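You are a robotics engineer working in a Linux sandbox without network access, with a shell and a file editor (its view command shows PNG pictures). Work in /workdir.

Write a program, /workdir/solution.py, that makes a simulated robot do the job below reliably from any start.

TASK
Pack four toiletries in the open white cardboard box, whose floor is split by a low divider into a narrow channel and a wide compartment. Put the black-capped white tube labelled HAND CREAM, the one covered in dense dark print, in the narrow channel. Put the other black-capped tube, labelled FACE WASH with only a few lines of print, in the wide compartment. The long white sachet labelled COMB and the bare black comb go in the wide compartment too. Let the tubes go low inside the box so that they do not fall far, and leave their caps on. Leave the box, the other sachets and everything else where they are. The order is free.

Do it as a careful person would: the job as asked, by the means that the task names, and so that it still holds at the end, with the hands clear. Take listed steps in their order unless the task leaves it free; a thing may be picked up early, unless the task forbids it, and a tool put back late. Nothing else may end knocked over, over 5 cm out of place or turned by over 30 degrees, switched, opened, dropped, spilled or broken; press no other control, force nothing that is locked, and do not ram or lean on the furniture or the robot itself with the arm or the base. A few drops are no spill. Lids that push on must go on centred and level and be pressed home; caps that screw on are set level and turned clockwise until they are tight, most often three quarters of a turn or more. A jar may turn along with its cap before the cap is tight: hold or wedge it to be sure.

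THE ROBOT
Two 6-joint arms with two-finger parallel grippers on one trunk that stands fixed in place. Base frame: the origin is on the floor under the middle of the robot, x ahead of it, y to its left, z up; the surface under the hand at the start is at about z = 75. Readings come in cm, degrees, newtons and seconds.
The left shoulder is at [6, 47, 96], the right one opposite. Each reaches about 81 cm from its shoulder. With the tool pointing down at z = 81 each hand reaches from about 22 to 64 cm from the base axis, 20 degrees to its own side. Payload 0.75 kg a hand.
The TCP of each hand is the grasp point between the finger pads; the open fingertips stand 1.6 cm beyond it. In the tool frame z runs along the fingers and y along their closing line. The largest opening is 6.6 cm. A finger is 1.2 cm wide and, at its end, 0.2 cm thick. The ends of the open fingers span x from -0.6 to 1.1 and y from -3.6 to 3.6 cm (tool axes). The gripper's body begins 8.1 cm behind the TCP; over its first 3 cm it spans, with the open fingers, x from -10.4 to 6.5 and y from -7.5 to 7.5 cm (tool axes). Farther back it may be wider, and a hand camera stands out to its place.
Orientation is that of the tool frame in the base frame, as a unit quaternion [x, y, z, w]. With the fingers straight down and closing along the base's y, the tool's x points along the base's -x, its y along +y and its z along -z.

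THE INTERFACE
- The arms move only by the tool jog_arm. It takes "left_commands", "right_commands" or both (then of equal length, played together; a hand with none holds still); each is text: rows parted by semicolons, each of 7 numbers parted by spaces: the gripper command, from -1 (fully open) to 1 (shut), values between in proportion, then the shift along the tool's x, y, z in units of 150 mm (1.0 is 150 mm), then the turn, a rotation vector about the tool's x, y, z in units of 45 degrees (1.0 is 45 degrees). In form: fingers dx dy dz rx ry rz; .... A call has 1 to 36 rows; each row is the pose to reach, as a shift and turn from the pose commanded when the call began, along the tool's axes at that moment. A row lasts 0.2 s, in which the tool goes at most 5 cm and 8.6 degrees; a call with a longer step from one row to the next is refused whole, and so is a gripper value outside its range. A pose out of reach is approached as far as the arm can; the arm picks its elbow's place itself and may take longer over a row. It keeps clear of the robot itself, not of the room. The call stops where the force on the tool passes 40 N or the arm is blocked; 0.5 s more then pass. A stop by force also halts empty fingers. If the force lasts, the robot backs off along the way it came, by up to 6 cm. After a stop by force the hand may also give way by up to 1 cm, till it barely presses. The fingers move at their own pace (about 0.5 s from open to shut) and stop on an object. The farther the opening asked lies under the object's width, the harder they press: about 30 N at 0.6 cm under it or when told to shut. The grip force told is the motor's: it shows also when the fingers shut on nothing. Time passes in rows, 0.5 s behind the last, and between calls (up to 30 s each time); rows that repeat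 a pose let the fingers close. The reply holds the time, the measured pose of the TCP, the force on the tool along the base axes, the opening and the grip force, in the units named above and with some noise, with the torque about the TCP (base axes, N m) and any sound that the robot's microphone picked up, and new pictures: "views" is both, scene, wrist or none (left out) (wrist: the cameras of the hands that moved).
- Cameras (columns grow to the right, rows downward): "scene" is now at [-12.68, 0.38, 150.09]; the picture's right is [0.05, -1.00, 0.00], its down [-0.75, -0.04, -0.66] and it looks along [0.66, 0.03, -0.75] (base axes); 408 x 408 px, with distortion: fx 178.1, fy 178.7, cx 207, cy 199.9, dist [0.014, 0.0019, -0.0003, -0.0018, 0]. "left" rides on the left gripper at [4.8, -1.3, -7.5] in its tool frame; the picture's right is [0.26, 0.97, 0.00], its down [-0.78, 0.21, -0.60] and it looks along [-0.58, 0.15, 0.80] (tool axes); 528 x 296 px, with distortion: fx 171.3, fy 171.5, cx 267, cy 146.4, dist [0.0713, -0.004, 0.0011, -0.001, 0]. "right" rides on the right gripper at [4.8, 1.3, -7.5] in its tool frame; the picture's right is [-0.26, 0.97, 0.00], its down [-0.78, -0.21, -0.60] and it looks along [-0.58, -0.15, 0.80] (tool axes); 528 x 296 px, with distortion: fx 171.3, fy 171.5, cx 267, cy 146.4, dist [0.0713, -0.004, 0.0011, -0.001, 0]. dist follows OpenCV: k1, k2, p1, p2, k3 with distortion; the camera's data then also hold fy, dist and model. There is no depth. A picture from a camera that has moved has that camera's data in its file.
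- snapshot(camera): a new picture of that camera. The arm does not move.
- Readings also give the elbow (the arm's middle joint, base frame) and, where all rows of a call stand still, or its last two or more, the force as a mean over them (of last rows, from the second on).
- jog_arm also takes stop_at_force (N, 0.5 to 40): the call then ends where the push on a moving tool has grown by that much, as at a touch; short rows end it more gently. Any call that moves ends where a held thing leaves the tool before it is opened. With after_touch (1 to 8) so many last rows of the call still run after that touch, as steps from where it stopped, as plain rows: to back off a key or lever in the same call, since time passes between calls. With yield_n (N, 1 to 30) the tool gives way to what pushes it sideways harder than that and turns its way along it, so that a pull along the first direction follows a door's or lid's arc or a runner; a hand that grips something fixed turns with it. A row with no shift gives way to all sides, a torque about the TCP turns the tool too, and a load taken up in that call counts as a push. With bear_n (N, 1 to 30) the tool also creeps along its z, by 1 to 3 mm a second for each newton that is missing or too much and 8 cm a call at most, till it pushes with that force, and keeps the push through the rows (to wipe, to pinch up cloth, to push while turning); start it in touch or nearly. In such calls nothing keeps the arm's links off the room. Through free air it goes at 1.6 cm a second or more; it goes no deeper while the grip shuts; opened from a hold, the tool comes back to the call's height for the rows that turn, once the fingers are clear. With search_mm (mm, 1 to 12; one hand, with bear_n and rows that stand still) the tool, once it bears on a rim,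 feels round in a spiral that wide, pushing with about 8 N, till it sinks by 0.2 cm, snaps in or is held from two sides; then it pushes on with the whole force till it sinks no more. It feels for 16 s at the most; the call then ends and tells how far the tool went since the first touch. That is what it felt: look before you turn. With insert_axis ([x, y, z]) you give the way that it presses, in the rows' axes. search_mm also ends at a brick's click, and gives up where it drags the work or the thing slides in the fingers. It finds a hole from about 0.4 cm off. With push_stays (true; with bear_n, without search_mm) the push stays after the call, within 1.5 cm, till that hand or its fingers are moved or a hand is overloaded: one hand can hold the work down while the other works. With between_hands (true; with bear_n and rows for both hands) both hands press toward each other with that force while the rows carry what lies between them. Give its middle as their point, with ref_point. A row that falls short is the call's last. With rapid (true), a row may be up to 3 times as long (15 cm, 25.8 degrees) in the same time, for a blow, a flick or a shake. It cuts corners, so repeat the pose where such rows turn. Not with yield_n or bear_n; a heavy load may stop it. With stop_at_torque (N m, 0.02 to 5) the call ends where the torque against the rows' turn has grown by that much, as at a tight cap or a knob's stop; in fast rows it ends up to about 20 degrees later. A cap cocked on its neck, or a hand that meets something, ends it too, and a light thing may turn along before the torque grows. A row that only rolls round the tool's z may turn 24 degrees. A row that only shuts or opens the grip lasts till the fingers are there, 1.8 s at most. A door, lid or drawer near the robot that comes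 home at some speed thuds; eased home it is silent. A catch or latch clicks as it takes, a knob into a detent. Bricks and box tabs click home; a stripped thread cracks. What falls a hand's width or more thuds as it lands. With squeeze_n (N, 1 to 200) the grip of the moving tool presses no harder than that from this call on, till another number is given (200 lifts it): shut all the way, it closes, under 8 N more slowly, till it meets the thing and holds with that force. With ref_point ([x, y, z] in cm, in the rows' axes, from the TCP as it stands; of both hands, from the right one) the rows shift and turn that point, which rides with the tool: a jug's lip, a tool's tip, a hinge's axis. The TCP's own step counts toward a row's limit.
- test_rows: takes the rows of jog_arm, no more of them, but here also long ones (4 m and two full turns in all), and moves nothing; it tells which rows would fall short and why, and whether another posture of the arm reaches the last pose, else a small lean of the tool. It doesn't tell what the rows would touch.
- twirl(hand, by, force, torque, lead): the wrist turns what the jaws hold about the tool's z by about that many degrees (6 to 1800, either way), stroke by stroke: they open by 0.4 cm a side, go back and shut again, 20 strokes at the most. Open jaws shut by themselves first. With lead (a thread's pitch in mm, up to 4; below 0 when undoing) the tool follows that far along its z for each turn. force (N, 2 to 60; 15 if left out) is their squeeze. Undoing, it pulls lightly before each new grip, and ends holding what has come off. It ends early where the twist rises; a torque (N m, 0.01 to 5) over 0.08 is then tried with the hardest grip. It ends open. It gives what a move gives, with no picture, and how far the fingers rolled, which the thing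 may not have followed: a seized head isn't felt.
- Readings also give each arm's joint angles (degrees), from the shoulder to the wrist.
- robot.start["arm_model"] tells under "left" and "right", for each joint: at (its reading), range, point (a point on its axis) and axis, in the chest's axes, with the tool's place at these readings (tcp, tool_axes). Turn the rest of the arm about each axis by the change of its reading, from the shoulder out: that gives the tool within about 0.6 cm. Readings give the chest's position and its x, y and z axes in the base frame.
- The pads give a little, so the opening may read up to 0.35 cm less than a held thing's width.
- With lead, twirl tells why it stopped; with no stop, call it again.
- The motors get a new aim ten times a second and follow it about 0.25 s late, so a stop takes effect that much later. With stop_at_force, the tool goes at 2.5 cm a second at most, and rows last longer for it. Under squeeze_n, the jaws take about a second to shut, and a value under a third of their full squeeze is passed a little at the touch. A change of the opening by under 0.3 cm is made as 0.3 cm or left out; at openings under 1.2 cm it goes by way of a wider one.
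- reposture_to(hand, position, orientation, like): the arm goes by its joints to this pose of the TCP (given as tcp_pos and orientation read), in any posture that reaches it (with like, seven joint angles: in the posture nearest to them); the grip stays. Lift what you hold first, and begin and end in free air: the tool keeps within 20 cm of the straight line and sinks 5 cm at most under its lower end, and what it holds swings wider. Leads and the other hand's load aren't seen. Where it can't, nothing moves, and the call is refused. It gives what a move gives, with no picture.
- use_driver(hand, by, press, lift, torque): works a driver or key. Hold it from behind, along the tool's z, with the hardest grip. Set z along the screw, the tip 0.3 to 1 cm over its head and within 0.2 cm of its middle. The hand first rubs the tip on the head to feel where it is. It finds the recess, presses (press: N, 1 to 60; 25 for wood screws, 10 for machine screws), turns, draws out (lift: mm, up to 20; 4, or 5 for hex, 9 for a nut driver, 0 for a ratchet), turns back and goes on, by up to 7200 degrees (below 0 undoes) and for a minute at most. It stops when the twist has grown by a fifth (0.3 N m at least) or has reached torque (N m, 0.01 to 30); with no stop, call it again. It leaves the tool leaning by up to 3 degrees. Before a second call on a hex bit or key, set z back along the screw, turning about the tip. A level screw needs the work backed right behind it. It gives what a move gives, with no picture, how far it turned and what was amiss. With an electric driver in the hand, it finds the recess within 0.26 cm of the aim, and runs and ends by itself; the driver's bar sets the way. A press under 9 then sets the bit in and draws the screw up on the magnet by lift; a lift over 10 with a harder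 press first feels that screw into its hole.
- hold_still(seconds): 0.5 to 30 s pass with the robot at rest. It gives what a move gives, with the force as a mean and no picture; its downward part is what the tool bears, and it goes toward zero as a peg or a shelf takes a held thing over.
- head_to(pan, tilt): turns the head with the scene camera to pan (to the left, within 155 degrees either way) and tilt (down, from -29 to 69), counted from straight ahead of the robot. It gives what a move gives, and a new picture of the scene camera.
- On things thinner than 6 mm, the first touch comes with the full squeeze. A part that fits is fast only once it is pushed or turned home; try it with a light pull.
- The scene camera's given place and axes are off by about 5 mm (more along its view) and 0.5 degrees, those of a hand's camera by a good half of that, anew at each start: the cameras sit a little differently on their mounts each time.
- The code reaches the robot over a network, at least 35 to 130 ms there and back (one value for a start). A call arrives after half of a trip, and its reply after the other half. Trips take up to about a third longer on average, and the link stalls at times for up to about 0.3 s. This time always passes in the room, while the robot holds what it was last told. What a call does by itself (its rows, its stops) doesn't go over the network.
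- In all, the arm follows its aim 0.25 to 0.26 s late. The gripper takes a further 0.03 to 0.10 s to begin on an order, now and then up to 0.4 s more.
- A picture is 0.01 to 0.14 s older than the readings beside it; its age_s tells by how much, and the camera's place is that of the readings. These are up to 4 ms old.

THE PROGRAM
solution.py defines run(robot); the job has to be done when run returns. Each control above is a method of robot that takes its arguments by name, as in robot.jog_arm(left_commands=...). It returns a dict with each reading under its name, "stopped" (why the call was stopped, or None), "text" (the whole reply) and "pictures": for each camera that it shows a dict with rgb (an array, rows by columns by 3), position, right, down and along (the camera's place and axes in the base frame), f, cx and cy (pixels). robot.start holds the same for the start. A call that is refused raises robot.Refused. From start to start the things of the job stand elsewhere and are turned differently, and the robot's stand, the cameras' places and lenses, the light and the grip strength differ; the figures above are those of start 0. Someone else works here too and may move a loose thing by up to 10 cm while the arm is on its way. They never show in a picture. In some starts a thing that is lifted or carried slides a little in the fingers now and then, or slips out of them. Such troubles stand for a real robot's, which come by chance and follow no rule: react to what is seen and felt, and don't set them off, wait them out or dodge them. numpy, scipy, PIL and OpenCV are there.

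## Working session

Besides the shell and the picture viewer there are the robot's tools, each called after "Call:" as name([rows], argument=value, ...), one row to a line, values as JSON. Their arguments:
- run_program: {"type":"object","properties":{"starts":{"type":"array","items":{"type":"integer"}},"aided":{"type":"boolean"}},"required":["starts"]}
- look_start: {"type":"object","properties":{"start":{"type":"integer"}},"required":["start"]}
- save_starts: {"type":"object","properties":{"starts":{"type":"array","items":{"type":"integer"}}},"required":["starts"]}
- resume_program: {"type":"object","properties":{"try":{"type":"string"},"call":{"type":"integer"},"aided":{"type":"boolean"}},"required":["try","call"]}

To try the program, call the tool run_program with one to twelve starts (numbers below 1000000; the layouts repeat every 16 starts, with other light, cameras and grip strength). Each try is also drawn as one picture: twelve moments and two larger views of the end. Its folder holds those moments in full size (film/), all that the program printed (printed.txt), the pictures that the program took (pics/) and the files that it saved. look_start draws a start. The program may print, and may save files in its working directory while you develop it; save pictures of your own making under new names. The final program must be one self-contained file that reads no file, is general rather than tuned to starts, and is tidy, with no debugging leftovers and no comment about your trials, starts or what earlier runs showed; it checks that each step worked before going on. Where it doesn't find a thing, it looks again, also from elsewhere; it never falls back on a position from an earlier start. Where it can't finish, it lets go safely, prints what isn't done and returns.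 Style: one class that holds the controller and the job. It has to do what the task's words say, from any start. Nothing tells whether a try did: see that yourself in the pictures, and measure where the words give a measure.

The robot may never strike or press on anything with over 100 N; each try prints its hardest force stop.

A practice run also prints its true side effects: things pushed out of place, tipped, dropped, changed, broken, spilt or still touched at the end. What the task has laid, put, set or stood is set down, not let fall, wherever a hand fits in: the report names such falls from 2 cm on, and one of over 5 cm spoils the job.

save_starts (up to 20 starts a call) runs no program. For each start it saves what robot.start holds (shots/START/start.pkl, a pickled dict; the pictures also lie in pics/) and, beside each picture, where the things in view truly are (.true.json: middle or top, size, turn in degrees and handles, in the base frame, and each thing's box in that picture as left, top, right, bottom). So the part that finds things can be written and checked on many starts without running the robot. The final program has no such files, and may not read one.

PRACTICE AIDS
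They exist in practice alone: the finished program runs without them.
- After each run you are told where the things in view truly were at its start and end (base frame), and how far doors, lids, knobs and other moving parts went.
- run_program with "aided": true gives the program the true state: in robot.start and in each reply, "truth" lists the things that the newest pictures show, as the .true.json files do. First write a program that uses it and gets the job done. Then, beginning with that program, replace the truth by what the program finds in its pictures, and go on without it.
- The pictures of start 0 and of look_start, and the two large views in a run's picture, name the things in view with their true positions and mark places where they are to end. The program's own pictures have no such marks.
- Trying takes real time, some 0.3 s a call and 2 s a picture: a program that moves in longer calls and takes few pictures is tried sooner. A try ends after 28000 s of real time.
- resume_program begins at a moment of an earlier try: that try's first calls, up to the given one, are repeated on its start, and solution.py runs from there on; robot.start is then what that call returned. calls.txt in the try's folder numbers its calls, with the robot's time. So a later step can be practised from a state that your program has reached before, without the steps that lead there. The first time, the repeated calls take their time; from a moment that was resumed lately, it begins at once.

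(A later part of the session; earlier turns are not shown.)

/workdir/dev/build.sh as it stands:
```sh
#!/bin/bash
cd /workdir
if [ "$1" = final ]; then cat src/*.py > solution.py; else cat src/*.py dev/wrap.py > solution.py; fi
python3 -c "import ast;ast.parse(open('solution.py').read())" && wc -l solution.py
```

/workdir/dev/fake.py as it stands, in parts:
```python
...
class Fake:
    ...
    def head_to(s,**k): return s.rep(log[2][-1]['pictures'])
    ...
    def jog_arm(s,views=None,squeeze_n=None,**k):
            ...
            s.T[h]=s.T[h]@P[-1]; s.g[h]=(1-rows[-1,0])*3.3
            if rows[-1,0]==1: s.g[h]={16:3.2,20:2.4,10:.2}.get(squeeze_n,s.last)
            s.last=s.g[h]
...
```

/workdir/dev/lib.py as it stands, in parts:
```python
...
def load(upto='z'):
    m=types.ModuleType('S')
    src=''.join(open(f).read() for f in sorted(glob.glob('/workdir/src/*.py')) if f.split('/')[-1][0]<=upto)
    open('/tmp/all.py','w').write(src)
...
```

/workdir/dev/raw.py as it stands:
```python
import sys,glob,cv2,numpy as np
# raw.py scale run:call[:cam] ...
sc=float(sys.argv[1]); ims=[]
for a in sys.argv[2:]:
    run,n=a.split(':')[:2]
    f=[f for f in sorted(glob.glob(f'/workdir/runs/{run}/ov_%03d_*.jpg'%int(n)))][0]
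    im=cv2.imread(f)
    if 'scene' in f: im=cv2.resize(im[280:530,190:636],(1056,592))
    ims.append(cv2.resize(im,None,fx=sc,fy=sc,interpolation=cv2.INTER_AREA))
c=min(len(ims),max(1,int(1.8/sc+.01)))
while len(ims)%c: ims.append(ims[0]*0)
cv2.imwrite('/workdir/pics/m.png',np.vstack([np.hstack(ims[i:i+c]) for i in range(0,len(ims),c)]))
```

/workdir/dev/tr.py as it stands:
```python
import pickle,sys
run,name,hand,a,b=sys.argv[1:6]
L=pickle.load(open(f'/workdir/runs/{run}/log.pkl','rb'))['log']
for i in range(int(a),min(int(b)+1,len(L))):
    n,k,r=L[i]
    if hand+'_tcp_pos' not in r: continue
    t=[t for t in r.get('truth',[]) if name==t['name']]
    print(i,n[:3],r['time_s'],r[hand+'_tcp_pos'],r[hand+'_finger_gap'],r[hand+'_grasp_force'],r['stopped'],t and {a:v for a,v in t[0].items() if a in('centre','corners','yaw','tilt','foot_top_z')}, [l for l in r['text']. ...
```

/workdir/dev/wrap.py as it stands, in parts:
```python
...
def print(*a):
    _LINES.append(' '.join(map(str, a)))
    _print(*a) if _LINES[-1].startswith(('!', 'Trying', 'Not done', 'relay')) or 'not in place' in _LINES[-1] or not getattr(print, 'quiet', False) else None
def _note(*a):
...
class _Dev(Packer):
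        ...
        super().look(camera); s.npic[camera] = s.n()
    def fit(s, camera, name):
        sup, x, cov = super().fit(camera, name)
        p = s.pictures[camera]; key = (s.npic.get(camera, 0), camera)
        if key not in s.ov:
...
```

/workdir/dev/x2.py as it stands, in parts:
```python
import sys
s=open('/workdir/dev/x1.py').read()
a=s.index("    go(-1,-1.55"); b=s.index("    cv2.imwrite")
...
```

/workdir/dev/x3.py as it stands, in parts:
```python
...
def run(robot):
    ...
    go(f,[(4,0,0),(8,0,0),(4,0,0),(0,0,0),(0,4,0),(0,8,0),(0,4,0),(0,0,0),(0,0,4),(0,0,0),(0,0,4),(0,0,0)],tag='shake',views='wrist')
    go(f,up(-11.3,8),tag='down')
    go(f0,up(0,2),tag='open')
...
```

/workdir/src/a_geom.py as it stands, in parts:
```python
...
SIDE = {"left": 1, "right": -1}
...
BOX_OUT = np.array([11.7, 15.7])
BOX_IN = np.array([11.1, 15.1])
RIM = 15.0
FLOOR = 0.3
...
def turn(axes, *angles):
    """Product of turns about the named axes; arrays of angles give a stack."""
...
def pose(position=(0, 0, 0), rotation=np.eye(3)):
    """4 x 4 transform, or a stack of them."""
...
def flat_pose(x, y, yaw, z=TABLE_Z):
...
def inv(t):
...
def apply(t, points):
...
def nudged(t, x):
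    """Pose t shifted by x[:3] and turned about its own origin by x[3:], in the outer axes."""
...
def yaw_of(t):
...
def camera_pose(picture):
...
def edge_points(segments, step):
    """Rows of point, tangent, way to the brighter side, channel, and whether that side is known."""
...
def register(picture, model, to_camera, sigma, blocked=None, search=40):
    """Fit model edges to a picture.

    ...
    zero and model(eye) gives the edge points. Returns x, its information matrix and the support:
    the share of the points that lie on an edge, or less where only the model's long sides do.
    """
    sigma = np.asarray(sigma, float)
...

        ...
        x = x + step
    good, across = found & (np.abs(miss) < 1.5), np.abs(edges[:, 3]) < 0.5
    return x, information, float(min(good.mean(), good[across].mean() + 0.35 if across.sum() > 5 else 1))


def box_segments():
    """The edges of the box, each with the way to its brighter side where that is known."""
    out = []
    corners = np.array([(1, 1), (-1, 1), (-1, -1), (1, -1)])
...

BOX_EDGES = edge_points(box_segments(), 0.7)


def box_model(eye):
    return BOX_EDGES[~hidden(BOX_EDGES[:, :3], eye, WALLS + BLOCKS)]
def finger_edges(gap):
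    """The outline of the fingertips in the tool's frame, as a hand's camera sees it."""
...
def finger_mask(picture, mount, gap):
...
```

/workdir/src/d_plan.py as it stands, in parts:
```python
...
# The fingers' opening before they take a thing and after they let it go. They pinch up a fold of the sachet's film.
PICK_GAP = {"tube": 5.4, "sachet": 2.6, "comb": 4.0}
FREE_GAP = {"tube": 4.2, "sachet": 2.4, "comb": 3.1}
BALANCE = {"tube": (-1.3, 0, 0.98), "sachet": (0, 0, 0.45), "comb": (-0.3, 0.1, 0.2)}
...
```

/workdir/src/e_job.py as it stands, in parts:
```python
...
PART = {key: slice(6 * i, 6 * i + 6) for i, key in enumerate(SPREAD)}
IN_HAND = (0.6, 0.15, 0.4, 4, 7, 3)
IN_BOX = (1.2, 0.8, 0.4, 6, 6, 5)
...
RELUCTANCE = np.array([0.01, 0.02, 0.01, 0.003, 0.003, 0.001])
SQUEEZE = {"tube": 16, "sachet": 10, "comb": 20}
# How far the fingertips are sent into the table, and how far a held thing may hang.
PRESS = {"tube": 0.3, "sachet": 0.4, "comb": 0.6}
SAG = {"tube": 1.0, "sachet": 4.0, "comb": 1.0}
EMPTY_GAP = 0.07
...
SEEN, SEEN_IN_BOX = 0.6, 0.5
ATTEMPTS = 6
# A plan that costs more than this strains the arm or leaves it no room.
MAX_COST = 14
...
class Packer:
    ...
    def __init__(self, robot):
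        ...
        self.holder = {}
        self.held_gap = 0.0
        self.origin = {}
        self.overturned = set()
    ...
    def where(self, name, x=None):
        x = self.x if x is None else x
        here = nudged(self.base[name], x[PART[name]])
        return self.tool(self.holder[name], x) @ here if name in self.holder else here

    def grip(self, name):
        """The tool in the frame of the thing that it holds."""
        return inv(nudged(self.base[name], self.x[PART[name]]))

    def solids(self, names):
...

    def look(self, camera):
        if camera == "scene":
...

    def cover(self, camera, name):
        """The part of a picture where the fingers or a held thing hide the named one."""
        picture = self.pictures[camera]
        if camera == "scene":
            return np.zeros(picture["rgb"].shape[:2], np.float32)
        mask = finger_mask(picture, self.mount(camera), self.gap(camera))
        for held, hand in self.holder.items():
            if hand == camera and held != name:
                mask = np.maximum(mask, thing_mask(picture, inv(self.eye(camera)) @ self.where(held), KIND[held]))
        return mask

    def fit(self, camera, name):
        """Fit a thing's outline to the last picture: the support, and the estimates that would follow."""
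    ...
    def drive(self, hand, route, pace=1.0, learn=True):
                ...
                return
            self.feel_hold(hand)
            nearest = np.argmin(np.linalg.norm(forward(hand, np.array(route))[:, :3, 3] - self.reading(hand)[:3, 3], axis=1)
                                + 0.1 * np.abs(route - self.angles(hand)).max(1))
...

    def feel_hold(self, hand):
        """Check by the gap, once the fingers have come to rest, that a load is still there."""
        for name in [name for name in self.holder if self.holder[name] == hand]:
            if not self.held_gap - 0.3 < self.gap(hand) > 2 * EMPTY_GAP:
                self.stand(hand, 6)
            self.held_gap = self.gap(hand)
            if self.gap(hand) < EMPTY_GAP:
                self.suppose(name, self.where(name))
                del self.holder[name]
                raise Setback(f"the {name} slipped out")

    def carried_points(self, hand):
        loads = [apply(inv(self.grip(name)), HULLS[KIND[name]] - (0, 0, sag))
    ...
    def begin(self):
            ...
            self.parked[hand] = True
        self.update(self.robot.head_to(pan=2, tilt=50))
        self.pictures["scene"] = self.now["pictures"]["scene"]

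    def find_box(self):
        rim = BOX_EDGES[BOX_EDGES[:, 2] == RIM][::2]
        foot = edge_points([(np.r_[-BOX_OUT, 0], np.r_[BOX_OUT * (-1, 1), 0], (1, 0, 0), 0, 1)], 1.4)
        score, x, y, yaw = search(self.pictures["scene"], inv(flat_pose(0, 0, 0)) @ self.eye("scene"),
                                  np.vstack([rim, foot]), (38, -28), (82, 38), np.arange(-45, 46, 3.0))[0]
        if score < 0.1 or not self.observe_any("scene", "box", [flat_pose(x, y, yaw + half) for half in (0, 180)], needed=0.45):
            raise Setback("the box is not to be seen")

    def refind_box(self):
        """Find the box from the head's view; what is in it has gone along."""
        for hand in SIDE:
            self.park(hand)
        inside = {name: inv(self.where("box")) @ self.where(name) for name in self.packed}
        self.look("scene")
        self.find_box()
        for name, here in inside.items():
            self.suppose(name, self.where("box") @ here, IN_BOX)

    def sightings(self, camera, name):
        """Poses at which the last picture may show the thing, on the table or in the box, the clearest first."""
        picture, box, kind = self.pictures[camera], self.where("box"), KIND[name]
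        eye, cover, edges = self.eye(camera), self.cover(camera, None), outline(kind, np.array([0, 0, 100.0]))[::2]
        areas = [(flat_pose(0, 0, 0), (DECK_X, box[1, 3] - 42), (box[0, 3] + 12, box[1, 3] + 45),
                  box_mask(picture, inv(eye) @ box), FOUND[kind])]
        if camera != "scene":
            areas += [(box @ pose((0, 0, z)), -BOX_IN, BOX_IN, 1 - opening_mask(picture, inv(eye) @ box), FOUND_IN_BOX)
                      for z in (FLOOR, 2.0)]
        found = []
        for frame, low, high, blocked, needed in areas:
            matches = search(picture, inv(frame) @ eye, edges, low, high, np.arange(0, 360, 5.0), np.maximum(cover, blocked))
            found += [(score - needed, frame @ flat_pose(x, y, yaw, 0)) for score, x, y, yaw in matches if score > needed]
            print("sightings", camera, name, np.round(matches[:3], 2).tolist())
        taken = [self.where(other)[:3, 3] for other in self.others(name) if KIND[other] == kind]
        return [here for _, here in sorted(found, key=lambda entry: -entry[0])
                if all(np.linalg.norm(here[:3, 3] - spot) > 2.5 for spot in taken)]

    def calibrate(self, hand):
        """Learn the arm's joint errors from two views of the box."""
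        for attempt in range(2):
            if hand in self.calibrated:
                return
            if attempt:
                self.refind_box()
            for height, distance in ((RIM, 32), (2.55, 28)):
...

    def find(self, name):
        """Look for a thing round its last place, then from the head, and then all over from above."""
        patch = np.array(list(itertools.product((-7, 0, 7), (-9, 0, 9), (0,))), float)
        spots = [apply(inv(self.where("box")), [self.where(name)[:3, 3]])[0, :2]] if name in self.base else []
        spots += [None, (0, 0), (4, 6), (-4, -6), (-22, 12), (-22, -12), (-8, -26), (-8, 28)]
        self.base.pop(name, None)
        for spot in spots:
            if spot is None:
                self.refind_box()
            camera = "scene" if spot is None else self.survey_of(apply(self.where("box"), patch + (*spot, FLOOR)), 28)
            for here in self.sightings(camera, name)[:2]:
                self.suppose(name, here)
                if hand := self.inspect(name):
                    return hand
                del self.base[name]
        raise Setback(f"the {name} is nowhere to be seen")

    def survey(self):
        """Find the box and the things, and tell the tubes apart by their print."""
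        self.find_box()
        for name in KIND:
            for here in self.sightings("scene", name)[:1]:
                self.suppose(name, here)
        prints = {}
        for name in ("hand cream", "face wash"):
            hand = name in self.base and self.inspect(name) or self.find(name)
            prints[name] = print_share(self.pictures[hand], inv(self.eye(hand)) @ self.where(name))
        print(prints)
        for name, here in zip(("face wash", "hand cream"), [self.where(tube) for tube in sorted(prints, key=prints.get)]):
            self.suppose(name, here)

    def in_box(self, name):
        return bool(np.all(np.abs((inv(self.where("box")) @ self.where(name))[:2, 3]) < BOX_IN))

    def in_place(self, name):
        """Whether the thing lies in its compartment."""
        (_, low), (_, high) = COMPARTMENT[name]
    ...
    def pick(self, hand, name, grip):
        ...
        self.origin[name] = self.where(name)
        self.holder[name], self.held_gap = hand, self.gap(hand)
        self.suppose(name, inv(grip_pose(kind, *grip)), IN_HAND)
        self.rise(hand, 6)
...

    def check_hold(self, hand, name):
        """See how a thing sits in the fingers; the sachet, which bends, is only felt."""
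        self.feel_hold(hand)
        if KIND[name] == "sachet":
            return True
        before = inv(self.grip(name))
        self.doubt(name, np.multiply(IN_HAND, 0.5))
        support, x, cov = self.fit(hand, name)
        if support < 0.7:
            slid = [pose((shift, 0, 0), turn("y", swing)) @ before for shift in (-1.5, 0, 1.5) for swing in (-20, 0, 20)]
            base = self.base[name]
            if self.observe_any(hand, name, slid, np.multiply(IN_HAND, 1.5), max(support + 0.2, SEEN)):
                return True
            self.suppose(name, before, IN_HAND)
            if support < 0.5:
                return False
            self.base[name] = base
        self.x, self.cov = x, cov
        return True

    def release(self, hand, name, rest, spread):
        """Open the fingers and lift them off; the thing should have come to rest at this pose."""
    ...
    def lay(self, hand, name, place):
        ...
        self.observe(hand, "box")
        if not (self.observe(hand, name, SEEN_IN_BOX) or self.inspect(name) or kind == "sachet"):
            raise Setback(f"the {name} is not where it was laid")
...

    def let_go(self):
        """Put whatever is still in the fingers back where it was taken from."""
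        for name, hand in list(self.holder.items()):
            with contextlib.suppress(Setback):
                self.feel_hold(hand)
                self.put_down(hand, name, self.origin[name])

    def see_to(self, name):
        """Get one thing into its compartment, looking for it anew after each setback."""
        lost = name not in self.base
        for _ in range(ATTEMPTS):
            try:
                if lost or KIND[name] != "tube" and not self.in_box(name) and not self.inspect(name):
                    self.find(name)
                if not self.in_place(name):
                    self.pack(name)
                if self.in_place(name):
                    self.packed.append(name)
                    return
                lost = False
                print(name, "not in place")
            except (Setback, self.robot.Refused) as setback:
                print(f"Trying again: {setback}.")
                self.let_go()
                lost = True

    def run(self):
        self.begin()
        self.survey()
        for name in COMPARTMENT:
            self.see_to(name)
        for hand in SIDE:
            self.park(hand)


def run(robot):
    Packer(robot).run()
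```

```bash
cd /workdir; sed -n '/^relay/,/^sachet/p' runs/018_start6/notes.txt | cut -c1-175 | sed -n '14,70p'; python3 dev/tr.py 018_start6 'hand cream tube' right 36 50
```

```text
  [20] fit left hand cream sup 0.75 n 54 at [27.56 10.2  82.12] 3.0 moved 0.53 19.3 err [ 0.86 -0.2   0.12] tilt 86 hand [ -0.5  -0.   -0.2  -0.8 -19.   -2.9]
  [20] fit left hand cream sup 0.65 n 51 at [26.36 10.21 81.9 ] -1.1 moved 0.64 7.2 err [-0.34 -0.19 -0.1 ] tilt 86 hand [ 0.1 -0.   0.6  1.9  6.7  1.7]
  [20] fit left hand cream sup 0.70 n 54 at [27.45 10.19 82.14] 2.8 moved 1.31 2.8 err [ 0.75 -0.21  0.14] tilt 86 hand [-1.3 -0.   0.  -0.2  0.3 -2.8]
  [20] fit left hand cream sup 0.45 n 48 at [25.56 10.31 81.49] 1.8 moved 0.54 6.6 err [-1.14 -0.09 -0.51] tilt 86 hand [ 0.4  0.1  0.4  0.8  6.2 -2. ]
  [22] settle 1 calls, goal [26.8  0.3 78.1] miss [-0.05 -0.07  0.06  0.13  0.05  0.09] F [1.2, -4.7, 4.8] gap 2.62 12.4
  [28] fit right box sup 0.83 n 418 at [56.42 -5.42 82.5 ] -3.2 moved 2.16 3.3 err [ 0.22 -0.42 -0.  ] tilt 0 
  [30] fit right box sup 0.81 n 319 at [56.22 -5.64 82.5 ] -3.4 moved 0.61 0.8 err [ 0.02 -0.64 -0.  ] tilt 0 
  [32] fit right hand cream sup 0.98 n 49 at [26.92  0.55 75.9 ] 60.1 moved 0.46 0.3 err [ 0.42 -0.55  0.  ] tilt 86 
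  [33] settle 1 calls, goal [28.7  3.6 80.7] miss [-0.19 -0.08 -0.15 -0.07  0.33 -0.78] F [1.6, 3.7, 5.2] gap 5.41 0.0
  [34] fit right hand cream sup 0.96 n 54 at [26.94  0.52 75.9 ] 60.0 moved 0.04 0.2 err [ 0.44 -0.58  0.  ] tilt 86 
  [35] settle 1 calls, goal [28.7  3.6 78.2] miss [-0.05 -0.09  0.58 -0.18  0.18 -0.01] F [1.2, 4.3, 4.2] gap 5.41 0.1
down [ 0.06 -0.09 -0.23  0.03  0.05  0.07]
gap 3.26 3.6263414634146343 [-0.05  0.02 -0.23  0.14 -0.16  0.17]
  [39] fit right hand cream sup 0.72 n 36 at [27.18  0.56 81.76] 59.5 moved 0.36 2.8 err [ 0.48 -0.64  1.76] tilt 113 hand [-0.3 -0.  -0.2 -0.5 -2.8  0.4]
hand cream cost 3.13 [ -2.1  10.1  -1.  -25.5  34.8   0. ]
  [41] fit right hand cream sup 0.50 n 36 at [52.92  2.5  95.31] -4.6 moved 0.05 0.6 err [-0.38 -1.6   1.21] tilt 132 hand [-0.4 -0.1 -0.2 -0.1 -3.   0.7]
  [41] fit right hand cream sup 0.80 n 41 at [54.39  3.55 94.3 ] -14.8 moved 1.42 7.9 err [ 1.09 -0.55  0.2 ] tilt 132 hand [1.1 0.1 0.8 2.  7.2 2.5]
  [41] fit right hand cream sup 0.67 n 55 at [55.19  2.99 95.69] -3.1 moved 1.09 15.6 err [ 1.89 -1.11  1.59] tilt 132 hand [-0.5  0.1  1.   5.7 13.1  6.2]
  [41] fit right hand cream sup 0.58 n 38 at [53.65  2.1  96.36] 4.6 moved 0.66 2.9 err [ 0.35 -2.    2.26] tilt 132 hand [ 0.4  0.   0.5  1.4 -2.4  0.8]
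  [41] fit right hand cream sup 0.74 n 39 at [54.05  3.6  94.2 ] -18.0 moved 0.78 3.7 err [ 0.75 -0.5   0.1 ] tilt 132 hand [-0.1  0.1  0.8  1.7  2.5  2. ]
  [41] fit right hand cream sup 0.68 n 37 at [53.4   2.81 95.09] -7.0 moved 0.65 3.3 err [ 0.1  -1.29  0.99] tilt 132 hand [-0.4  0.   0.5  1.9 -2.1  1.6]
  [41] fit right hand cream sup 0.66 n 34 at [52.57  1.89 96.25] 0.4 moved 0.24 8.3 err [-0.73 -2.21  2.15] tilt 132 hand [-0.2 -0.   0.   2.9 -7.5  2.1]
  [41] fit right hand cream sup 0.76 n 37 at [53.49  3.64 94.19] -21.4 moved 1.31 3.2 err [ 0.19 -0.46  0.09] tilt 132 hand [-1.2  0.3  0.5  1.2 -2.9  0.4]
  [41] fit right hand cream sup 0.46 n 34 at [52.51  2.66 94.91] -11.4 moved 1.14 9.4 err [-0.79 -1.44  0.81] tilt 132 hand [-1.1 -0.   0.2  1.4 -9.2  1.3]
  [41] fit right hand cream sup 0.51 n 44 at [50.68  1.99 95.23] 8.6 moved 0.64 6.8 err [-2.62 -2.11  1.13] tilt 132 hand [ 0.6 -0.1 -0.2  2.   6.4  1.1]
  [41] fit right box sup 0.97 n 63 at [56.27 -5.6  82.5 ] -3.4 moved 0.08 0.1 err [ 0.07 -0.6  -0.  ] tilt 0 
hand cream cost 3.39 [ -2.8  10.1  -1.  -24.7  35.    0. ]
  [42] settle 1 calls, goal [54.1  1.7 96.1] miss [ 0.02 -0.03 -0.2  -0.36  0.19 -0.16] F [-23.8, -20.1, -6.1] gap 3.23 12.9
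  [44] fit right hand cream sup 0.72 n 40 at [53.38  3.77 85.58] -5.3 moved 0.08 1.0 err [ 1.18 -0.53  0.18] tilt 123 hand [1.2 0.1 0.9 2.6 6.5 2.9]
  [44] fit right box sup 0.68 n 82 at [56.27 -5.59 82.5 ] -3.4 moved 0.09 0.1 err [ 0.07 -0.59 -0.  ] tilt 0 
hand cream cost 3.45 [ -2.8  10.1  -1.  -24.7  35.    0. ]
  [45] settle 1 calls, goal [55.8  3.  82.6] miss [-0.07 -0.05 -0.31 -0.2   0.26 -0.4 ] F [-21.9, -18.0, 3.0] gap 3.23 12.3
down [ 0.06  0.03  0.16  0.42  0.24 -0.54]
  [49] fit right box sup 0.86 n 136 at [56.3  -5.57 82.5 ] -3.4 moved 0.09 0.1 err [ 0.1  -0.57 -0.  ] tilt 0 
  [49] fit right hand cream sup 0.92 n 50 at [53.77  4.7  76.13] -1.7 moved 0.31 3.1 err [ 0.37 -0.5  -0.17] tilt 86 
  [51] fit right box sup 0.87 n 23 at [56.38 -5.57 82.5 ] -3.4 moved 0.22 0.2 err [ 0.18 -0.57 -0.  ] tilt 0 
  [51] fit right sachet sup 0.82 n 137 at [ 32.06 -12.28  75.45] 89.4 moved 0.99 0.9 err [ 0.06 -0.28 -0.05] tilt 0 
sachet right 0.38 [ 0.2 18.3  0. ] [-0.8 -6.6 -0.   0.1 -0.9  0.1]
36 jog 81.6 [28.36, 3.56, 76.51] 5.41 0.1 None {'centre': [26.5, 1.1, 75.9], 'yaw': -29.0, 'tilt': 86, 'foot_top_z': [74.4, 77.4]} []
37 jog 84.1 [28.25, 3.66, 76.51] 3.26 11.5 None {'centre': [26.4, 1.1, 75.9], 'yaw': -30.0, 'tilt': 86, 'foot_top_z': [74.4, 77.4]} []
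38 jog 85.9 [28.35, 3.53, 82.34] 3.23 12.9 None {'centre': [26.7, 1.2, 80.0], 'yaw': -30.0, 'tilt': 113, 'foot_top_z': [77.0, 83.0]} []
39 jog 86.6 [28.35, 3.52, 82.37] 3.23 12.6 None {'centre': [26.7, 1.2, 80.0], 'yaw': -30.0, 'tilt': 113, 'foot_top_z': [77.0, 83.1]} []
40 jog 91.2 [55.29, 2.38, 97.12] 3.23 12.9 None {'centre': [53.2, 4.1, 94.1], 'yaw': -78.0, 'tilt': 132, 'foot_top_z': [89.1, 99.1]} []
41 jog 92.0 [55.32, 2.4, 97.07] 3.23 12.9 None {'centre': [53.3, 4.1, 94.1], 'yaw': -78.0, 'tilt': 132, 'foot_top_z': [89.1, 99.0]} []
42 jog 94.8 [53.7, 1.93, 95.93] 3.23 12.9 None {'centre': [50.9, 3.2, 93.2], 'yaw': -75.0, 'tilt': 122, 'foot_top_z': [88.7, 97.7]} []
43 jog 96.8 [55.01, 2.9, 88.15] 3.23 12.9 None {'centre': [52.2, 4.3, 85.4], 'yaw': -74.0, 'tilt': 123, 'foot_top_z': [80.9, 89.9]} []
44 jog 97.6 [55.01, 2.9, 88.15] 3.23 12.6 None {'centre': [52.2, 4.3, 85.4], 'yaw': -74.0, 'tilt': 123, 'foot_top_z': [80.9, 89.9]} []
45 jog 99.9 [55.32, 3.28, 82.28] 3.23 12.3 None {'centre': [52.4, 4.6, 79.6], 'yaw': -74.0, 'tilt': 121, 'foot_top_z': [75.1, 84.0]} []
46 jog 101.3 [55.48, 3.39, 81.25] 3.23 12.8 None {'centre': [52.4, 4.5, 79.0], 'yaw': -75.0, 'tilt': 114, 'foot_top_z': [75.0, 83.0]} []
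47 jog 102.4 [55.46, 3.37, 81.05] 4.22 0.1 None {'centre': [53.4, 5.2, 76.3], 'yaw': -91.0, 'tilt': 86, 'foot_top_z': [74.8, 77.8]} []
48 jog 104.6 [54.86, 2.8, 91.04] 4.22 0.0 None {'centre': [53.4, 5.2, 76.3], 'yaw': -91.0, 'tilt': 86, 'foot_top_z': [74.8, 77.8]} []
49 jog 105.4 [54.86, 2.8, 91.04] 4.22 0.1 None {'centre': [53.4, 5.2, 76.3], 'yaw': -91.0, 'tilt': 86, 'foot_top_z': [74.8, 77.8]} []
50 jog 109.0 [34.58, -0.8, 84.97] 6.59 0.0 None {'centre': [53.4, 5.2, 76.3], 'yaw': -91.0, 'tilt': 86, 'foot_top_z': [74.8, 77.8]} []
```

```bash
cd /workdir; cat > solution.py <<'E'
import numpy as np
from scipy.spatial.transform import Rotation
def run(robot):
    h='right'
    R=Rotation.from_quat(robot.start[h+'_orientation']).as_matrix()
    def go(f,ds,tag='',**k):
        rows=[' '.join('%.5f'%v for v in np.r_[f,R.T@np.array(d,float)/15,0,0,0]) for d in ds]
        r=robot.jog_arm(right_commands=';'.join(rows),**k)
        t=[t for t in r.get('truth',[]) if t['name']=='hand cream tube']
        print(tag,r[h+'_tcp_pos'][2],r[h+'_finger_gap'],r[h+'_grasp_force'],r['stopped'],t and (t[0]['centre'],t[0]['tilt']))
    up=lambda z,n:[(0,0,z*(i+1)/n) for i in range(n)]
    go(1,up(0,3),tag='shut',squeeze_n=200)
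    go(1,up(8,6),tag='up')
    go(1,[(2,0,0),(4,0,0),(2,0,0),(0,0,0),(0,0,3),(0,0,0),(0,0,3),(0,0,0)],tag='shake')
    go(1,up(0,20),tag='wait')
    go(1,up(-7.8,8),tag='down')
    go(-0.6,up(0,2),tag='open')
    go(-0.6,up(8,4),tag='up')
E
```

```text
(no output)
```

Call:
resume_program(try="018_start6", call=36, aided=true)

```text
start 6: the program ran to its end; ended at 96 s after 7 calls; force stops 0; side effects: none; picture: runs/019_start6/film.png
truly, at the start (base frame, cm): hand cream tube middle [27.0, 10.0, 75.9], turned -90.0 degrees; face wash tube middle [37.0, -0.9, 75.9], turned -92.0 degrees; wide box compartment top [56.1, -8.2, 75.3], turned -93.0 degrees; comb sachet middle [32.0, -12.0, 75.5], turned 0.0 degrees; comb middle [41.4, -27.5, 75.2], turned 108.0 degrees; tube cap middle [21.8, 10.0, 76.3], turned -90.0 degrees; tube cap middle [42.2, -1.1, 76.3], turned -92.0 degrees; white box middle [56.2, -5.0, 82.5], turned -93.0 degrees
truly, at the end (base frame, cm): hand cream tube middle [26.7, 0.8, 75.9], turned -30.0 degrees; face wash tube middle [37.0, -0.9, 75.9], turned -92.0 degrees; comb sachet middle [32.0, -12.0, 75.5], turned 0.0 degrees; comb middle [41.4, -27.5, 75.2], turned 108.0 degrees; tube cap middle [24.1, -3.6, 76.3], turned -30.0 degrees; tube cap middle [42.2, -1.1, 76.3], turned -92.0 degrees; white box middle [56.2, -5.0, 82.5], turned -93.0 degrees; thick USB cable middle [67.0, 16.6, 75.9]
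shut 76.52 3.14 21.4 None ([26.5, 1.1, 75.9], 86)
up 81.72 3.14 20.8 None ([26.2, 0.1, 81.3], 83)
shake 83.45 3.14 20.8 None ([26.6, 0.5, 82.9], 85)
wait 83.39 3.14 20.9 None ([26.6, 0.5, 82.8], 85)
down 76.6 3.14 21.0 None ([26.7, 0.8, 76.0], 86)
open 76.57 5.34 0.1 None ([26.7, 0.8, 75.9], 86)
up 81.87 5.34 0.0 None ([26.7, 0.8, 75.9], 86)
```

```bash
cd /workdir; python3 dev/raw.py 0.6 018_start6:{39,41,44} 018_start11:{22,24,27}
```

```text
(no output)
```

View /workdir/pics/m.png

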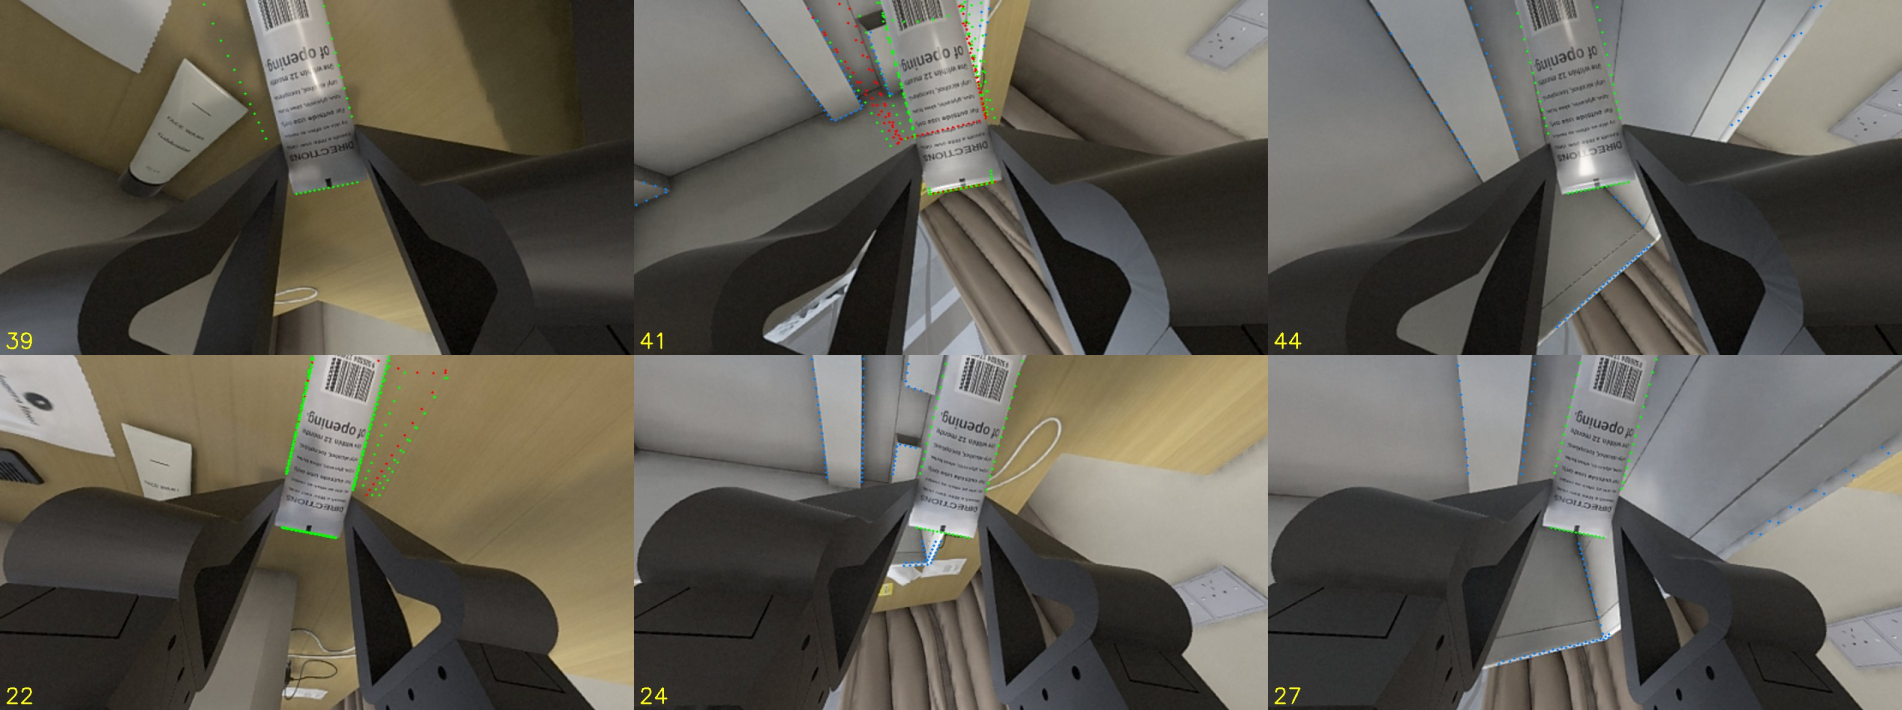

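```bash
cd /workdir; python3 dev/x3.py 3.5 -2.0 0 28; sed -i 's/up(-11.3,8)/up(-11.0,8)/' solution.py
```

```text
(no output)
```

Call:
resume_program(try="018_start11", call=39, aided=true)

```text
start 11: the program ran to its end; ended at 90 s after 9 calls; force stops 0; side effects: none; picture: runs/020_start11/film.png
truly, at the start (base frame, cm): hand cream tube middle [27.0, 25.0, 75.9], turned -90.0 degrees; face wash tube middle [37.0, 14.1, 75.9], turned -92.0 degrees; wide box compartment top [56.1, 6.8, 75.3], turned -93.0 degrees; comb sachet middle [32.0, 3.0, 75.5], turned 0.0 degrees; comb middle [38.7, -4.0, 75.2], turned 8.0 degrees; tube cap middle [21.8, 25.0, 76.3], turned -90.0 degrees; tube cap middle [42.2, 13.9, 76.3], turned -92.0 degrees; thick USB cable middle [67.0, 31.6, 75.9]; white box middle [56.2, 10.0, 82.5], turned -93.0 degrees
truly, at the end (base frame, cm): face wash tube middle [37.0, 14.1, 75.9], turned -92.0 degrees; comb sachet middle [32.5, 3.6, 75.4]; comb middle [38.7, -4.0, 75.2], turned 8.0 degrees; tube cap middle [42.2, 13.9, 76.3], turned -92.0 degrees; white box middle [56.3, 9.9, 82.5], turned -93.0 degrees
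 78.6 3.5 0.0 None ([32.0, 3.0, 75.5], [], None)
down 76.9 3.48 0.1 None ([32.0, 3.0, 75.3], [75.1, 75.3, 75.2, 75.1], 75.8)
shut 76.92 0.2 16.7 None ([32.0, 3.1, 75.6], [75.1, 75.4, 75.1, 75.1], 76.8)
up 86.17 0.2 16.9 None ([30.9, 3.8, 84.2], [83.8, 84.1, 82.4, 82.0], 86.1)
shake 88.69 0.18 16.4 None ([31.4, 3.3, 86.4], [85.8, 85.8, 83.7, 84.0], 88.5)
down 77.61 0.2 16.6 None ([31.5, 3.3, 75.9], [75.4, 75.3, 75.1, 75.1], 77.4)
open 77.57 3.5 0.1 None ([32.5, 3.4, 75.5], [75.1, 75.1, 75.1, 75.1], 76.8)
up 79.31 3.5 0.0 None ([32.5, 3.6, 75.5], [75.1, 75.1, 75.1, 75.1], 76.6)
up 85.01 5.9 0.1 None ([32.5, 3.6, 75.4], [75.1, 75.1, 75.1, 75.1], 76.3)
```

View /workdir/runs/020_start11/x.png

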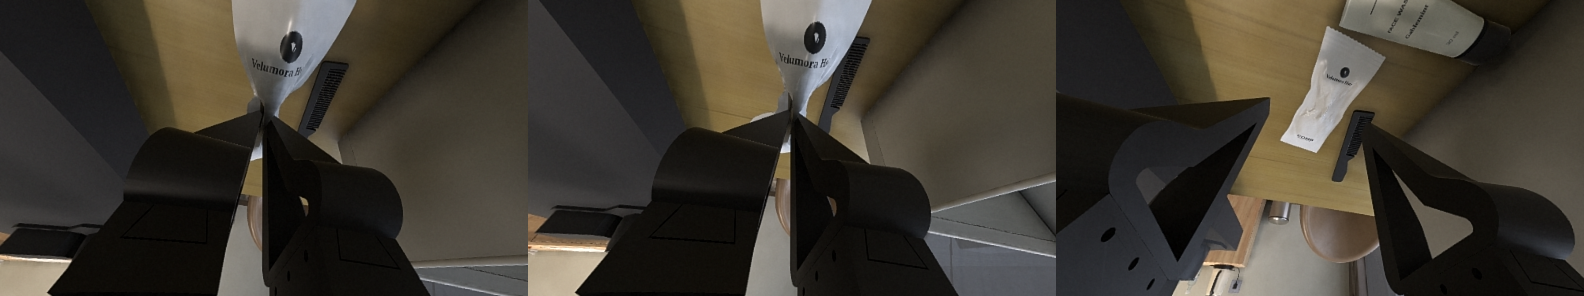

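```bash
cd /workdir; grep -n "sachet" runs/018_start{1,3,6,12,14}/notes.txt | grep "fit" | grep "tilt None" | cut -c1-170; python3 - <<'E'
import pickle,glob
for s in (1,3,6,11,12,14):
    L=pickle.load(open(f'/workdir/runs/018_start{s}/log.pkl','rb'))['log']
    print(s,[(k['squeeze_n'],max(r['left_grasp_force'],r['right_grasp_force'])) for n,k,r in L if 'squeeze_n' in k])
E
```

```text
runs/018_start1/notes.txt:72:  [52] fit left sachet sup 0.64 n 81 at [57.83 10.85 76.11] -4.1 moved 2.06 4.0 err [1.63 0.55 0.41] tilt None 
runs/018_start3/notes.txt:68:  [63] fit right sachet sup 0.74 n 86 at [61.66 -0.88 75.68] 0.2 moved 0.28 7.5 err [-0.04  0.82 -0.12] tilt None 
runs/018_start6/notes.txt:83:  [70] fit right sachet sup 0.87 n 75 at [ 52.96 -13.37  75.76] 0.9 moved 2.63 5.1 err [ 0.26 -0.17 -0.34] tilt None 
runs/018_start12/notes.txt:54:  [58] fit left sachet sup 0.80 n 80 at [67.03 16.1  75.91] 173.3 moved 1.13 8.0 err [-0.27  0.3   0.11] tilt None 
runs/018_start14/notes.txt:63:  [51] fit left sachet sup 0.80 n 75 at [61.11 15.8  75.73] 3.0 moved 0.70 6.1 err [ 0.11  0.4  -0.07] tilt None 
1 [(16, 13.7), (10, 11.2), (20, 19.6), (16, 14.4)]
3 [(16, 15.8), (10, 12.1), (20, 16.8), (16, 14.1)]
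6 [(16, 12.3), (16, 11.5), (10, 10.9), (20, 22.1), (16, 11.4)]
11 [(16, 12.5), (10, 10.1), (20, 21.0), (20, 20.9), (16, 13.4)]
12 [(16, 14.8), (10, 18.6), (20, 19.8), (20, 17.9), (16, 15.1)]
14 [(16, 12.0), (10, 11.7), (20, 22.3), (20, 22.3), (16, 13.8)]
```

```bash
cd /workdir; cat > dev/ed.py <<'E'
def sub(path, a, b):
    s=open(path).read(); assert s.count(a)==1,(path,a,s.count(a)); open(path,'w').write(s.replace(a,b))
def span(path, a, b, new):
    s=open(path).read(); i=s.index(a); j=s.index(b,i) if b else len(s); open(path,'w').write(s[:i]+new+s[j:])
g,t,c,d,e=('/workdir/src/'+f for f in ('a_geom.py','b_things.py','c_arm.py','d_plan.py','e_job.py'))
E
python3 - <<'E'
import sys; sys.path.insert(0,'/workdir/dev')
from ed import *
sub(g,'''    the share of the points that lie on an edge, or less where only the model's long sides do.
''','''    the share of the points that lie on an edge, or less where the ends or one long side are missed.
''')
span(g,'    good, across = found','\n\ndef box_segments','''    good, across = found & (np.abs(miss) < 1.5), np.abs(edges[:, 3]) < 0.5
    parts = across, ~across & (edges[:, 1] > 0), ~across & (edges[:, 1] < 0)
    return x, information, float(min(good.mean(), *(good[part].mean() + 0.35 if part.sum() > 5 else 1 for part in parts)))
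''')
sub(d,'"sachet": 2.6,','"sachet": 3.6,')
sub(d,'"sachet": 2.4,','"sachet": 3.2,')
sub(e,'{"tube": 16, "sachet": 10, "comb": 20}','{"tube": 27, "sachet": 28, "comb": 20}')
sub(e,'"sachet": 0.4, "comb": 0.6}','"sachet": 0.6, "comb": 0.6}')
sub(e,'IN_HAND = (0.6, 0.15, 0.4, 4, 7, 3)','IN_HAND = (0.5, 0.15, 0.3, 4, 8, 3)')
sub(e,'''        here = nudged(self.base[name], x[PART[name]])
        return self.tool(self.holder[name], x) @ here if name in self.holder else here
''','''        if name in self.holder:
            return self.tool(self.holder[name], x) @ nudged(np.eye(4), x[PART[name]]) @ self.base[name]
        return nudged(self.base[name], x[PART[name]])
''')
sub(e,'''        return inv(nudged(self.base[name], self.x[PART[name]]))
''','''        return inv(self.where(name)) @ self.tool(self.holder[name])
''')
sub(e,'''        self.held_gap = 0.0
''','''        self.tubes_known = False
''')
span(e,'    def cover(','    def fit(','''    def cover(self, camera, name):
        """The part of a picture where the fingers, a held thing or things packed later hide the named one."""
        picture = self.pictures[camera]
        if camera == "scene":
            return np.zeros(picture["rgb"].shape[:2], np.float32)
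        mask = finger_mask(picture, self.mount(camera), self.gap(camera))
        above = self.packed[self.packed.index(name) + 1:] if name in self.packed else []
        for other in above + [held for held, hand in self.holder.items() if hand == camera and held != name]:
            mask = np.maximum(mask, thing_mask(picture, inv(self.eye(camera)) @ self.where(other), KIND[other]))
        return mask

''')
span(e,'    def look(self, camera):','    def cover(','''    def look(self, hand):
        """Take a picture with a hand's camera; empty fingers show how the camera sits on the hand."""
        self.stand(hand, views="wrist")
        picture = self.pictures[hand] = dict(self.now["pictures"][hand])
        picture["mount"] = inv(self.reading(hand)) @ camera_pose(picture)
        if self.gap(hand) > 3.8 and hand not in self.holder.values() and len(self.mounts[hand]) < 9:
            edges = finger_edges(self.gap(hand))
            shift, _, support = register(picture, lambda eye: edges, lambda x: inv(pose(x) @ picture["mount"]),
                                         [0.25] * 3, search=16)
            if support > 0.5:
                self.mounts[hand].append(shift)

''')
sub(e,'''            self.feel_hold(hand)
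            nearest''','''            self.stand(hand, 6 if hand in self.holder.values() else 1)
            self.feel_hold(hand)
            nearest''')
span(e,'    def feel_hold(','    def carried_points','''    def feel_hold(self, hand):
        """Check by the fingers' gap that a load is still there."""
        for name in [name for name in self.holder if self.holder[name] == hand]:
            if self.gap(hand) < EMPTY_GAP:
                self.suppose(name, self.where(name))
                del self.holder[name]
                raise Setback(f"the {name} slipped out")

''')
sub(e,'''        self.holder[name], self.held_gap = hand, self.gap(hand)
''','''        self.holder[name] = hand
''')
sub(e,'''        self.update(self.robot.head_to(pan=2, tilt=50))
        self.pictures["scene"] = self.now["pictures"]["scene"]
''','')
span(e,'    def find_box(','    def calibrate(','''    def find_box(self):
        """Find the box in the head's view, turning the head if need be; what is in the box goes along with it."""
        for hand in SIDE:
            self.park(hand)
        inside = {name: inv(self.where("box")) @ self.where(name) for name in self.packed}
        for pan, tilt in HEAD_POSES:
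            self.update(self.robot.head_to(pan=pan, tilt=tilt))
            self.pictures["scene"] = self.now["pictures"]["scene"]
            self.doubt("scene", np.multiply(SPREAD["scene"], 0.3))
            score, x, y, yaw = search(self.pictures["scene"], inv(flat_pose(0, 0, 0)) @ self.eye("scene"), BOX_OUTLINE,
                                      (38, -28), (82, 38), np.arange(-45, 46, 3.0))[0]
            if score > 0.1 and self.observe_any("scene", "box", [flat_pose(x, y, yaw + half) for half in (0, 180)], None, 0.45):
                for name, here in inside.items():
                    self.suppose(name, self.where("box") @ here, IN_BOX)
                return
        raise Setback("the box is not to be seen")

    def sightings(self, camera, name):
        """Poses at which the last picture may show the thing, on the table or in the box, the clearest first."""
        picture, box, kind = self.pictures[camera], self.where("box"), KIND[name]
        eye, cover, edges = self.eye(camera), self.cover(camera, None), outline(kind, np.array([0, 0, 100.0]))[::2]
        areas = [(flat_pose(0, 0, 0), (DECK_X, box[1, 3] - 42), (box[0, 3] + 12, box[1, 3] + 45),
                  box_mask(picture, inv(eye) @ box), FOUND[kind])]
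        if camera != "scene":
            areas += [(box @ pose((0, 0, z)), -BOX_IN, BOX_IN, 1 - opening_mask(picture, inv(eye) @ box), FOUND_IN_BOX)
                      for z in (FLOOR, 2.0)]
        found = []
        for frame, low, high, blocked, needed in areas:
            matches = search(picture, inv(frame) @ eye, edges, low, high, np.arange(0, 360, 5.0), np.maximum(cover, blocked))
            found += [(score - needed, frame @ flat_pose(x, y, yaw, 0)) for score, x, y, yaw in matches if score > needed]
            print("sightings", camera, name, np.round(matches[:3], 2).tolist())
        return [here for _, here in sorted(found, key=lambda entry: -entry[0]) if self.plausible(name, here)]

    def plausible(self, name, here):
        """A match is false where it is the other tube, or a white ledge of the box that passes for the sachet."""
        local = inv(self.where("box")) @ here
        on_ledge = (np.all(np.abs(local[:2, 3]) < BOX_OUT) and abs(local[1, 0]) < 0.25
                    and not WIDE[0, 1] + 0.5 < local[1, 3] < WIDE[1, 1] - 0.5)
        return not (name == "sachet" and on_ledge or any(np.linalg.norm((self.where(other) - here)[:2, 3]) < 2.5
                                                         for other in self.others(name) if KIND[other] == KIND[name]))

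''')
s=open(e).read().replace('self.refind_box()','self.find_box()'); open(e,'w').write(s)
sub(g,'''BOX_EDGES = edge_points(box_segments(), 0.7)
''','''BOX_EDGES = edge_points(box_segments(), 0.7)
BOX_OUTLINE = np.vstack([BOX_EDGES[BOX_EDGES[:, 2] == RIM][::2],
                         edge_points([(np.r_[-BOX_OUT, 0], np.r_[BOX_OUT * (-1, 1), 0], (1, 0, 0), 0, 1)], 1.4)])
''')
sub(e,'ATTEMPTS = 6\n','''HEAD_POSES = ((2, 50), (14, 44), (-12, 44), (2, 36))
ATTEMPTS, ROUNDS = 4, 3
''')
span(e,'    def find(self','    def in_box(','''    def find(self, name):
        """Look for a thing from the head, round its last place, and then all over from above; returns the hand that saw it."""
        patch = np.array(list(itertools.product((-7, 0, 7), (-9, 0, 9), (0,))), float)
        spots = [apply(inv(self.where("box")), [self.where(name)[:3, 3]])[0, :2]] if name in self.base else []
        self.base.pop(name, None)
        self.find_box()
        for spot in [None, *spots, (0, 0), (4, 6), (-4, -6), (-22, 12), (-22, -12), (-8, -26), (-8, 28)]:
            camera = "scene" if spot is None else self.survey_of(apply(self.where("box"), patch + (*spot, FLOOR)), 28)
            for here in self.sightings(camera, name)[:2]:
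                self.suppose(name, here)
                if hand := self.inspect(name):
                    return hand
                del self.base[name]
        raise Setback(f"the {name} is nowhere to be seen")

    def survey(self):
        """Find the box and the things in the head's view; which tube is which is still open."""
        self.find_box()
        for name in KIND:
            for here in self.sightings("scene", name)[:1]:
                self.suppose(name, here)

    def tell_tubes(self):
        """Look at both tubes from close by, and name them by how densely they are printed."""
        prints = {}
        for name in ("hand cream", "face wash"):
            hand = name in self.base and self.inspect(name) or self.find(name)
            prints[name] = print_share(self.pictures[hand], inv(self.eye(hand)) @ self.where(name))
        print(prints)
        if max(prints.values()) < 1.4 * min(prints.values()):
            raise Setback("the tubes look alike")
        for name, here in zip(("face wash", "hand cream"), [self.where(tube) for tube in sorted(prints, key=prints.get)]):
            self.suppose(name, here)
        self.tubes_known = True

''')
span(e,'    def check_hold(','    def release(','''    def check_hold(self, hand, name):
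        """See how a thing sits in the fingers, where a tube may have swung; the sachet, which bends, is only felt."""
        self.feel_hold(hand)
        if name == "sachet":
            return True
        before = inv(self.grip(name))
        self.suppose(name, before, IN_HAND)
        support, x, cov = self.fit(hand, name)
        if support < 0.75 and KIND[name] == "tube":
            swung = [pose(rotation=turn("y", swing)) @ before for swing in (-30, -15, 15, 30)]
            if self.observe_any(hand, name, swung, IN_HAND, max(support + 0.15, 0.7)):
                return True
            self.suppose(name, before, IN_HAND)
        if support >= SEEN:
            self.x, self.cov = x, cov
        return support >= SEEN_IN_BOX

''')
sub(e,''' or self.inspect(name) or kind == "sachet"):''',''' or self.inspect(name)):''')
span(e,'    def let_go(','\n\ndef run(robot)','''    def let_go(self):
        """Put whatever is still in the fingers back where it was taken from."""
        for _ in range(ATTEMPTS):
            for name, hand in list(self.holder.items()):
                with contextlib.suppress(Setback, self.robot.Refused):
                    self.feel_hold(hand)
                    self.put_down(hand, name, self.origin[name])

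    # ------------------------------------------------------------ the job

    def see_to(self, name):
        """Get one thing into its compartment, looking for it anew after each setback."""
        for attempt in range(ATTEMPTS):
            try:
                if KIND[name] == "tube" and not self.tubes_known:
                    self.tell_tubes()
                elif name not in self.base or not self.inspect(name):
                    self.find(name)
                if not self.in_place(name):
                    self.pack(name)
                if not self.in_place(name):
                    raise Setback(f"the {name} has not come to rest in its compartment")
                self.packed.append(name)
                return
            except (Setback, self.robot.Refused) as setback:
                print(f"Setback: {setback}.")
                self.let_go()

    def review(self):
        """Look into the box once more, and strike off what has left its compartment."""
        hand = self.survey_of(apply(self.where("box"), BOX_EDGES[BOX_EDGES[:, 2] == 2.55][::12, :3]), 26)
        unseen = []
        for name in self.packed:
            self.suppose(name, self.where(name), IN_BOX)
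            if not self.observe(hand, name, SEEN):
                unseen.append(name)
        print("unseen", unseen)
        if unseen:
            self.find_box()
        for name in list(self.packed):
            if not self.in_place(name) or name in unseen and self.sightings("scene", name):
                self.packed.remove(name)

    def run(self):
        self.begin()
        for _ in range(ROUNDS):
            try:
                if "box" not in self.base:
                    self.survey()
                for name in COMPARTMENT:
                    if name not in self.packed:
                        self.see_to(name)
                self.review()
            except (Setback, self.robot.Refused) as setback:
                print(f"Setback: {setback}.")
            if len(self.packed) == len(KIND):
                break
        for hand in SIDE:
            with contextlib.suppress(Setback, self.robot.Refused):
                self.park(hand)
        for name in KIND:
            if name not in self.packed:
                print(f"Not done: the {name} is not in its compartment.")
''')
w='/workdir/dev/wrap.py'
sub(w,"('!', 'Trying', 'Not done', 'relay')","('!', 'Setback', 'Not done')")
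sub(w,'''    def fit(s, camera, name):
''','''    def fit(s, camera, name):
        if camera == 'scene': s.npic[camera] = max(i for i, l in enumerate(s.robot.log) if l[0] == 'head_to')
''')
E
dev/build.sh; sed -i 's/{16:3.2,20:2.4,10:.2}/{27:3.2,20:2.4,28:.2}/' dev/fake.py; time python3 dev/fake.py | tail -5; tail -3 /tmp/fake/notes.txt
```

```text
1479 solution.py
100 calls
  [99] fit left face wash sup 0.90 n 76 at [58.04  7.84 76.8 ] 142.2 moved 0.00 0.0 err [21.04 -6.26  0.9 ] tilt 86 
unseen []
offsets [0. 0. 0. 0. 0. 0.] [0. 0. 0. 0. 0. 0.] leads [[0.0, -1.2, 0.0, -0.0, 0.0, -0.0], [0.0, -0.0, -0.0, -0.0, 0.0, -0.0]] cpu 29
real	0m24.600s
user	0m29.726s
sys	0m0.266s
```

```bash
cd /workdir; python3 - <<'E'
import sys; sys.path.insert(0,'/workdir/dev')
from ed import *
sub(e,'''                self.suppose(name, self.where(name))
                del self.holder[name]
''','''                here = self.where(name)
                del self.holder[name]
                self.suppose(name, flat_pose(*here[:2, 3], yaw_of(here)))
''')
E
dev/build.sh
```

```text
1480 solution.py
```

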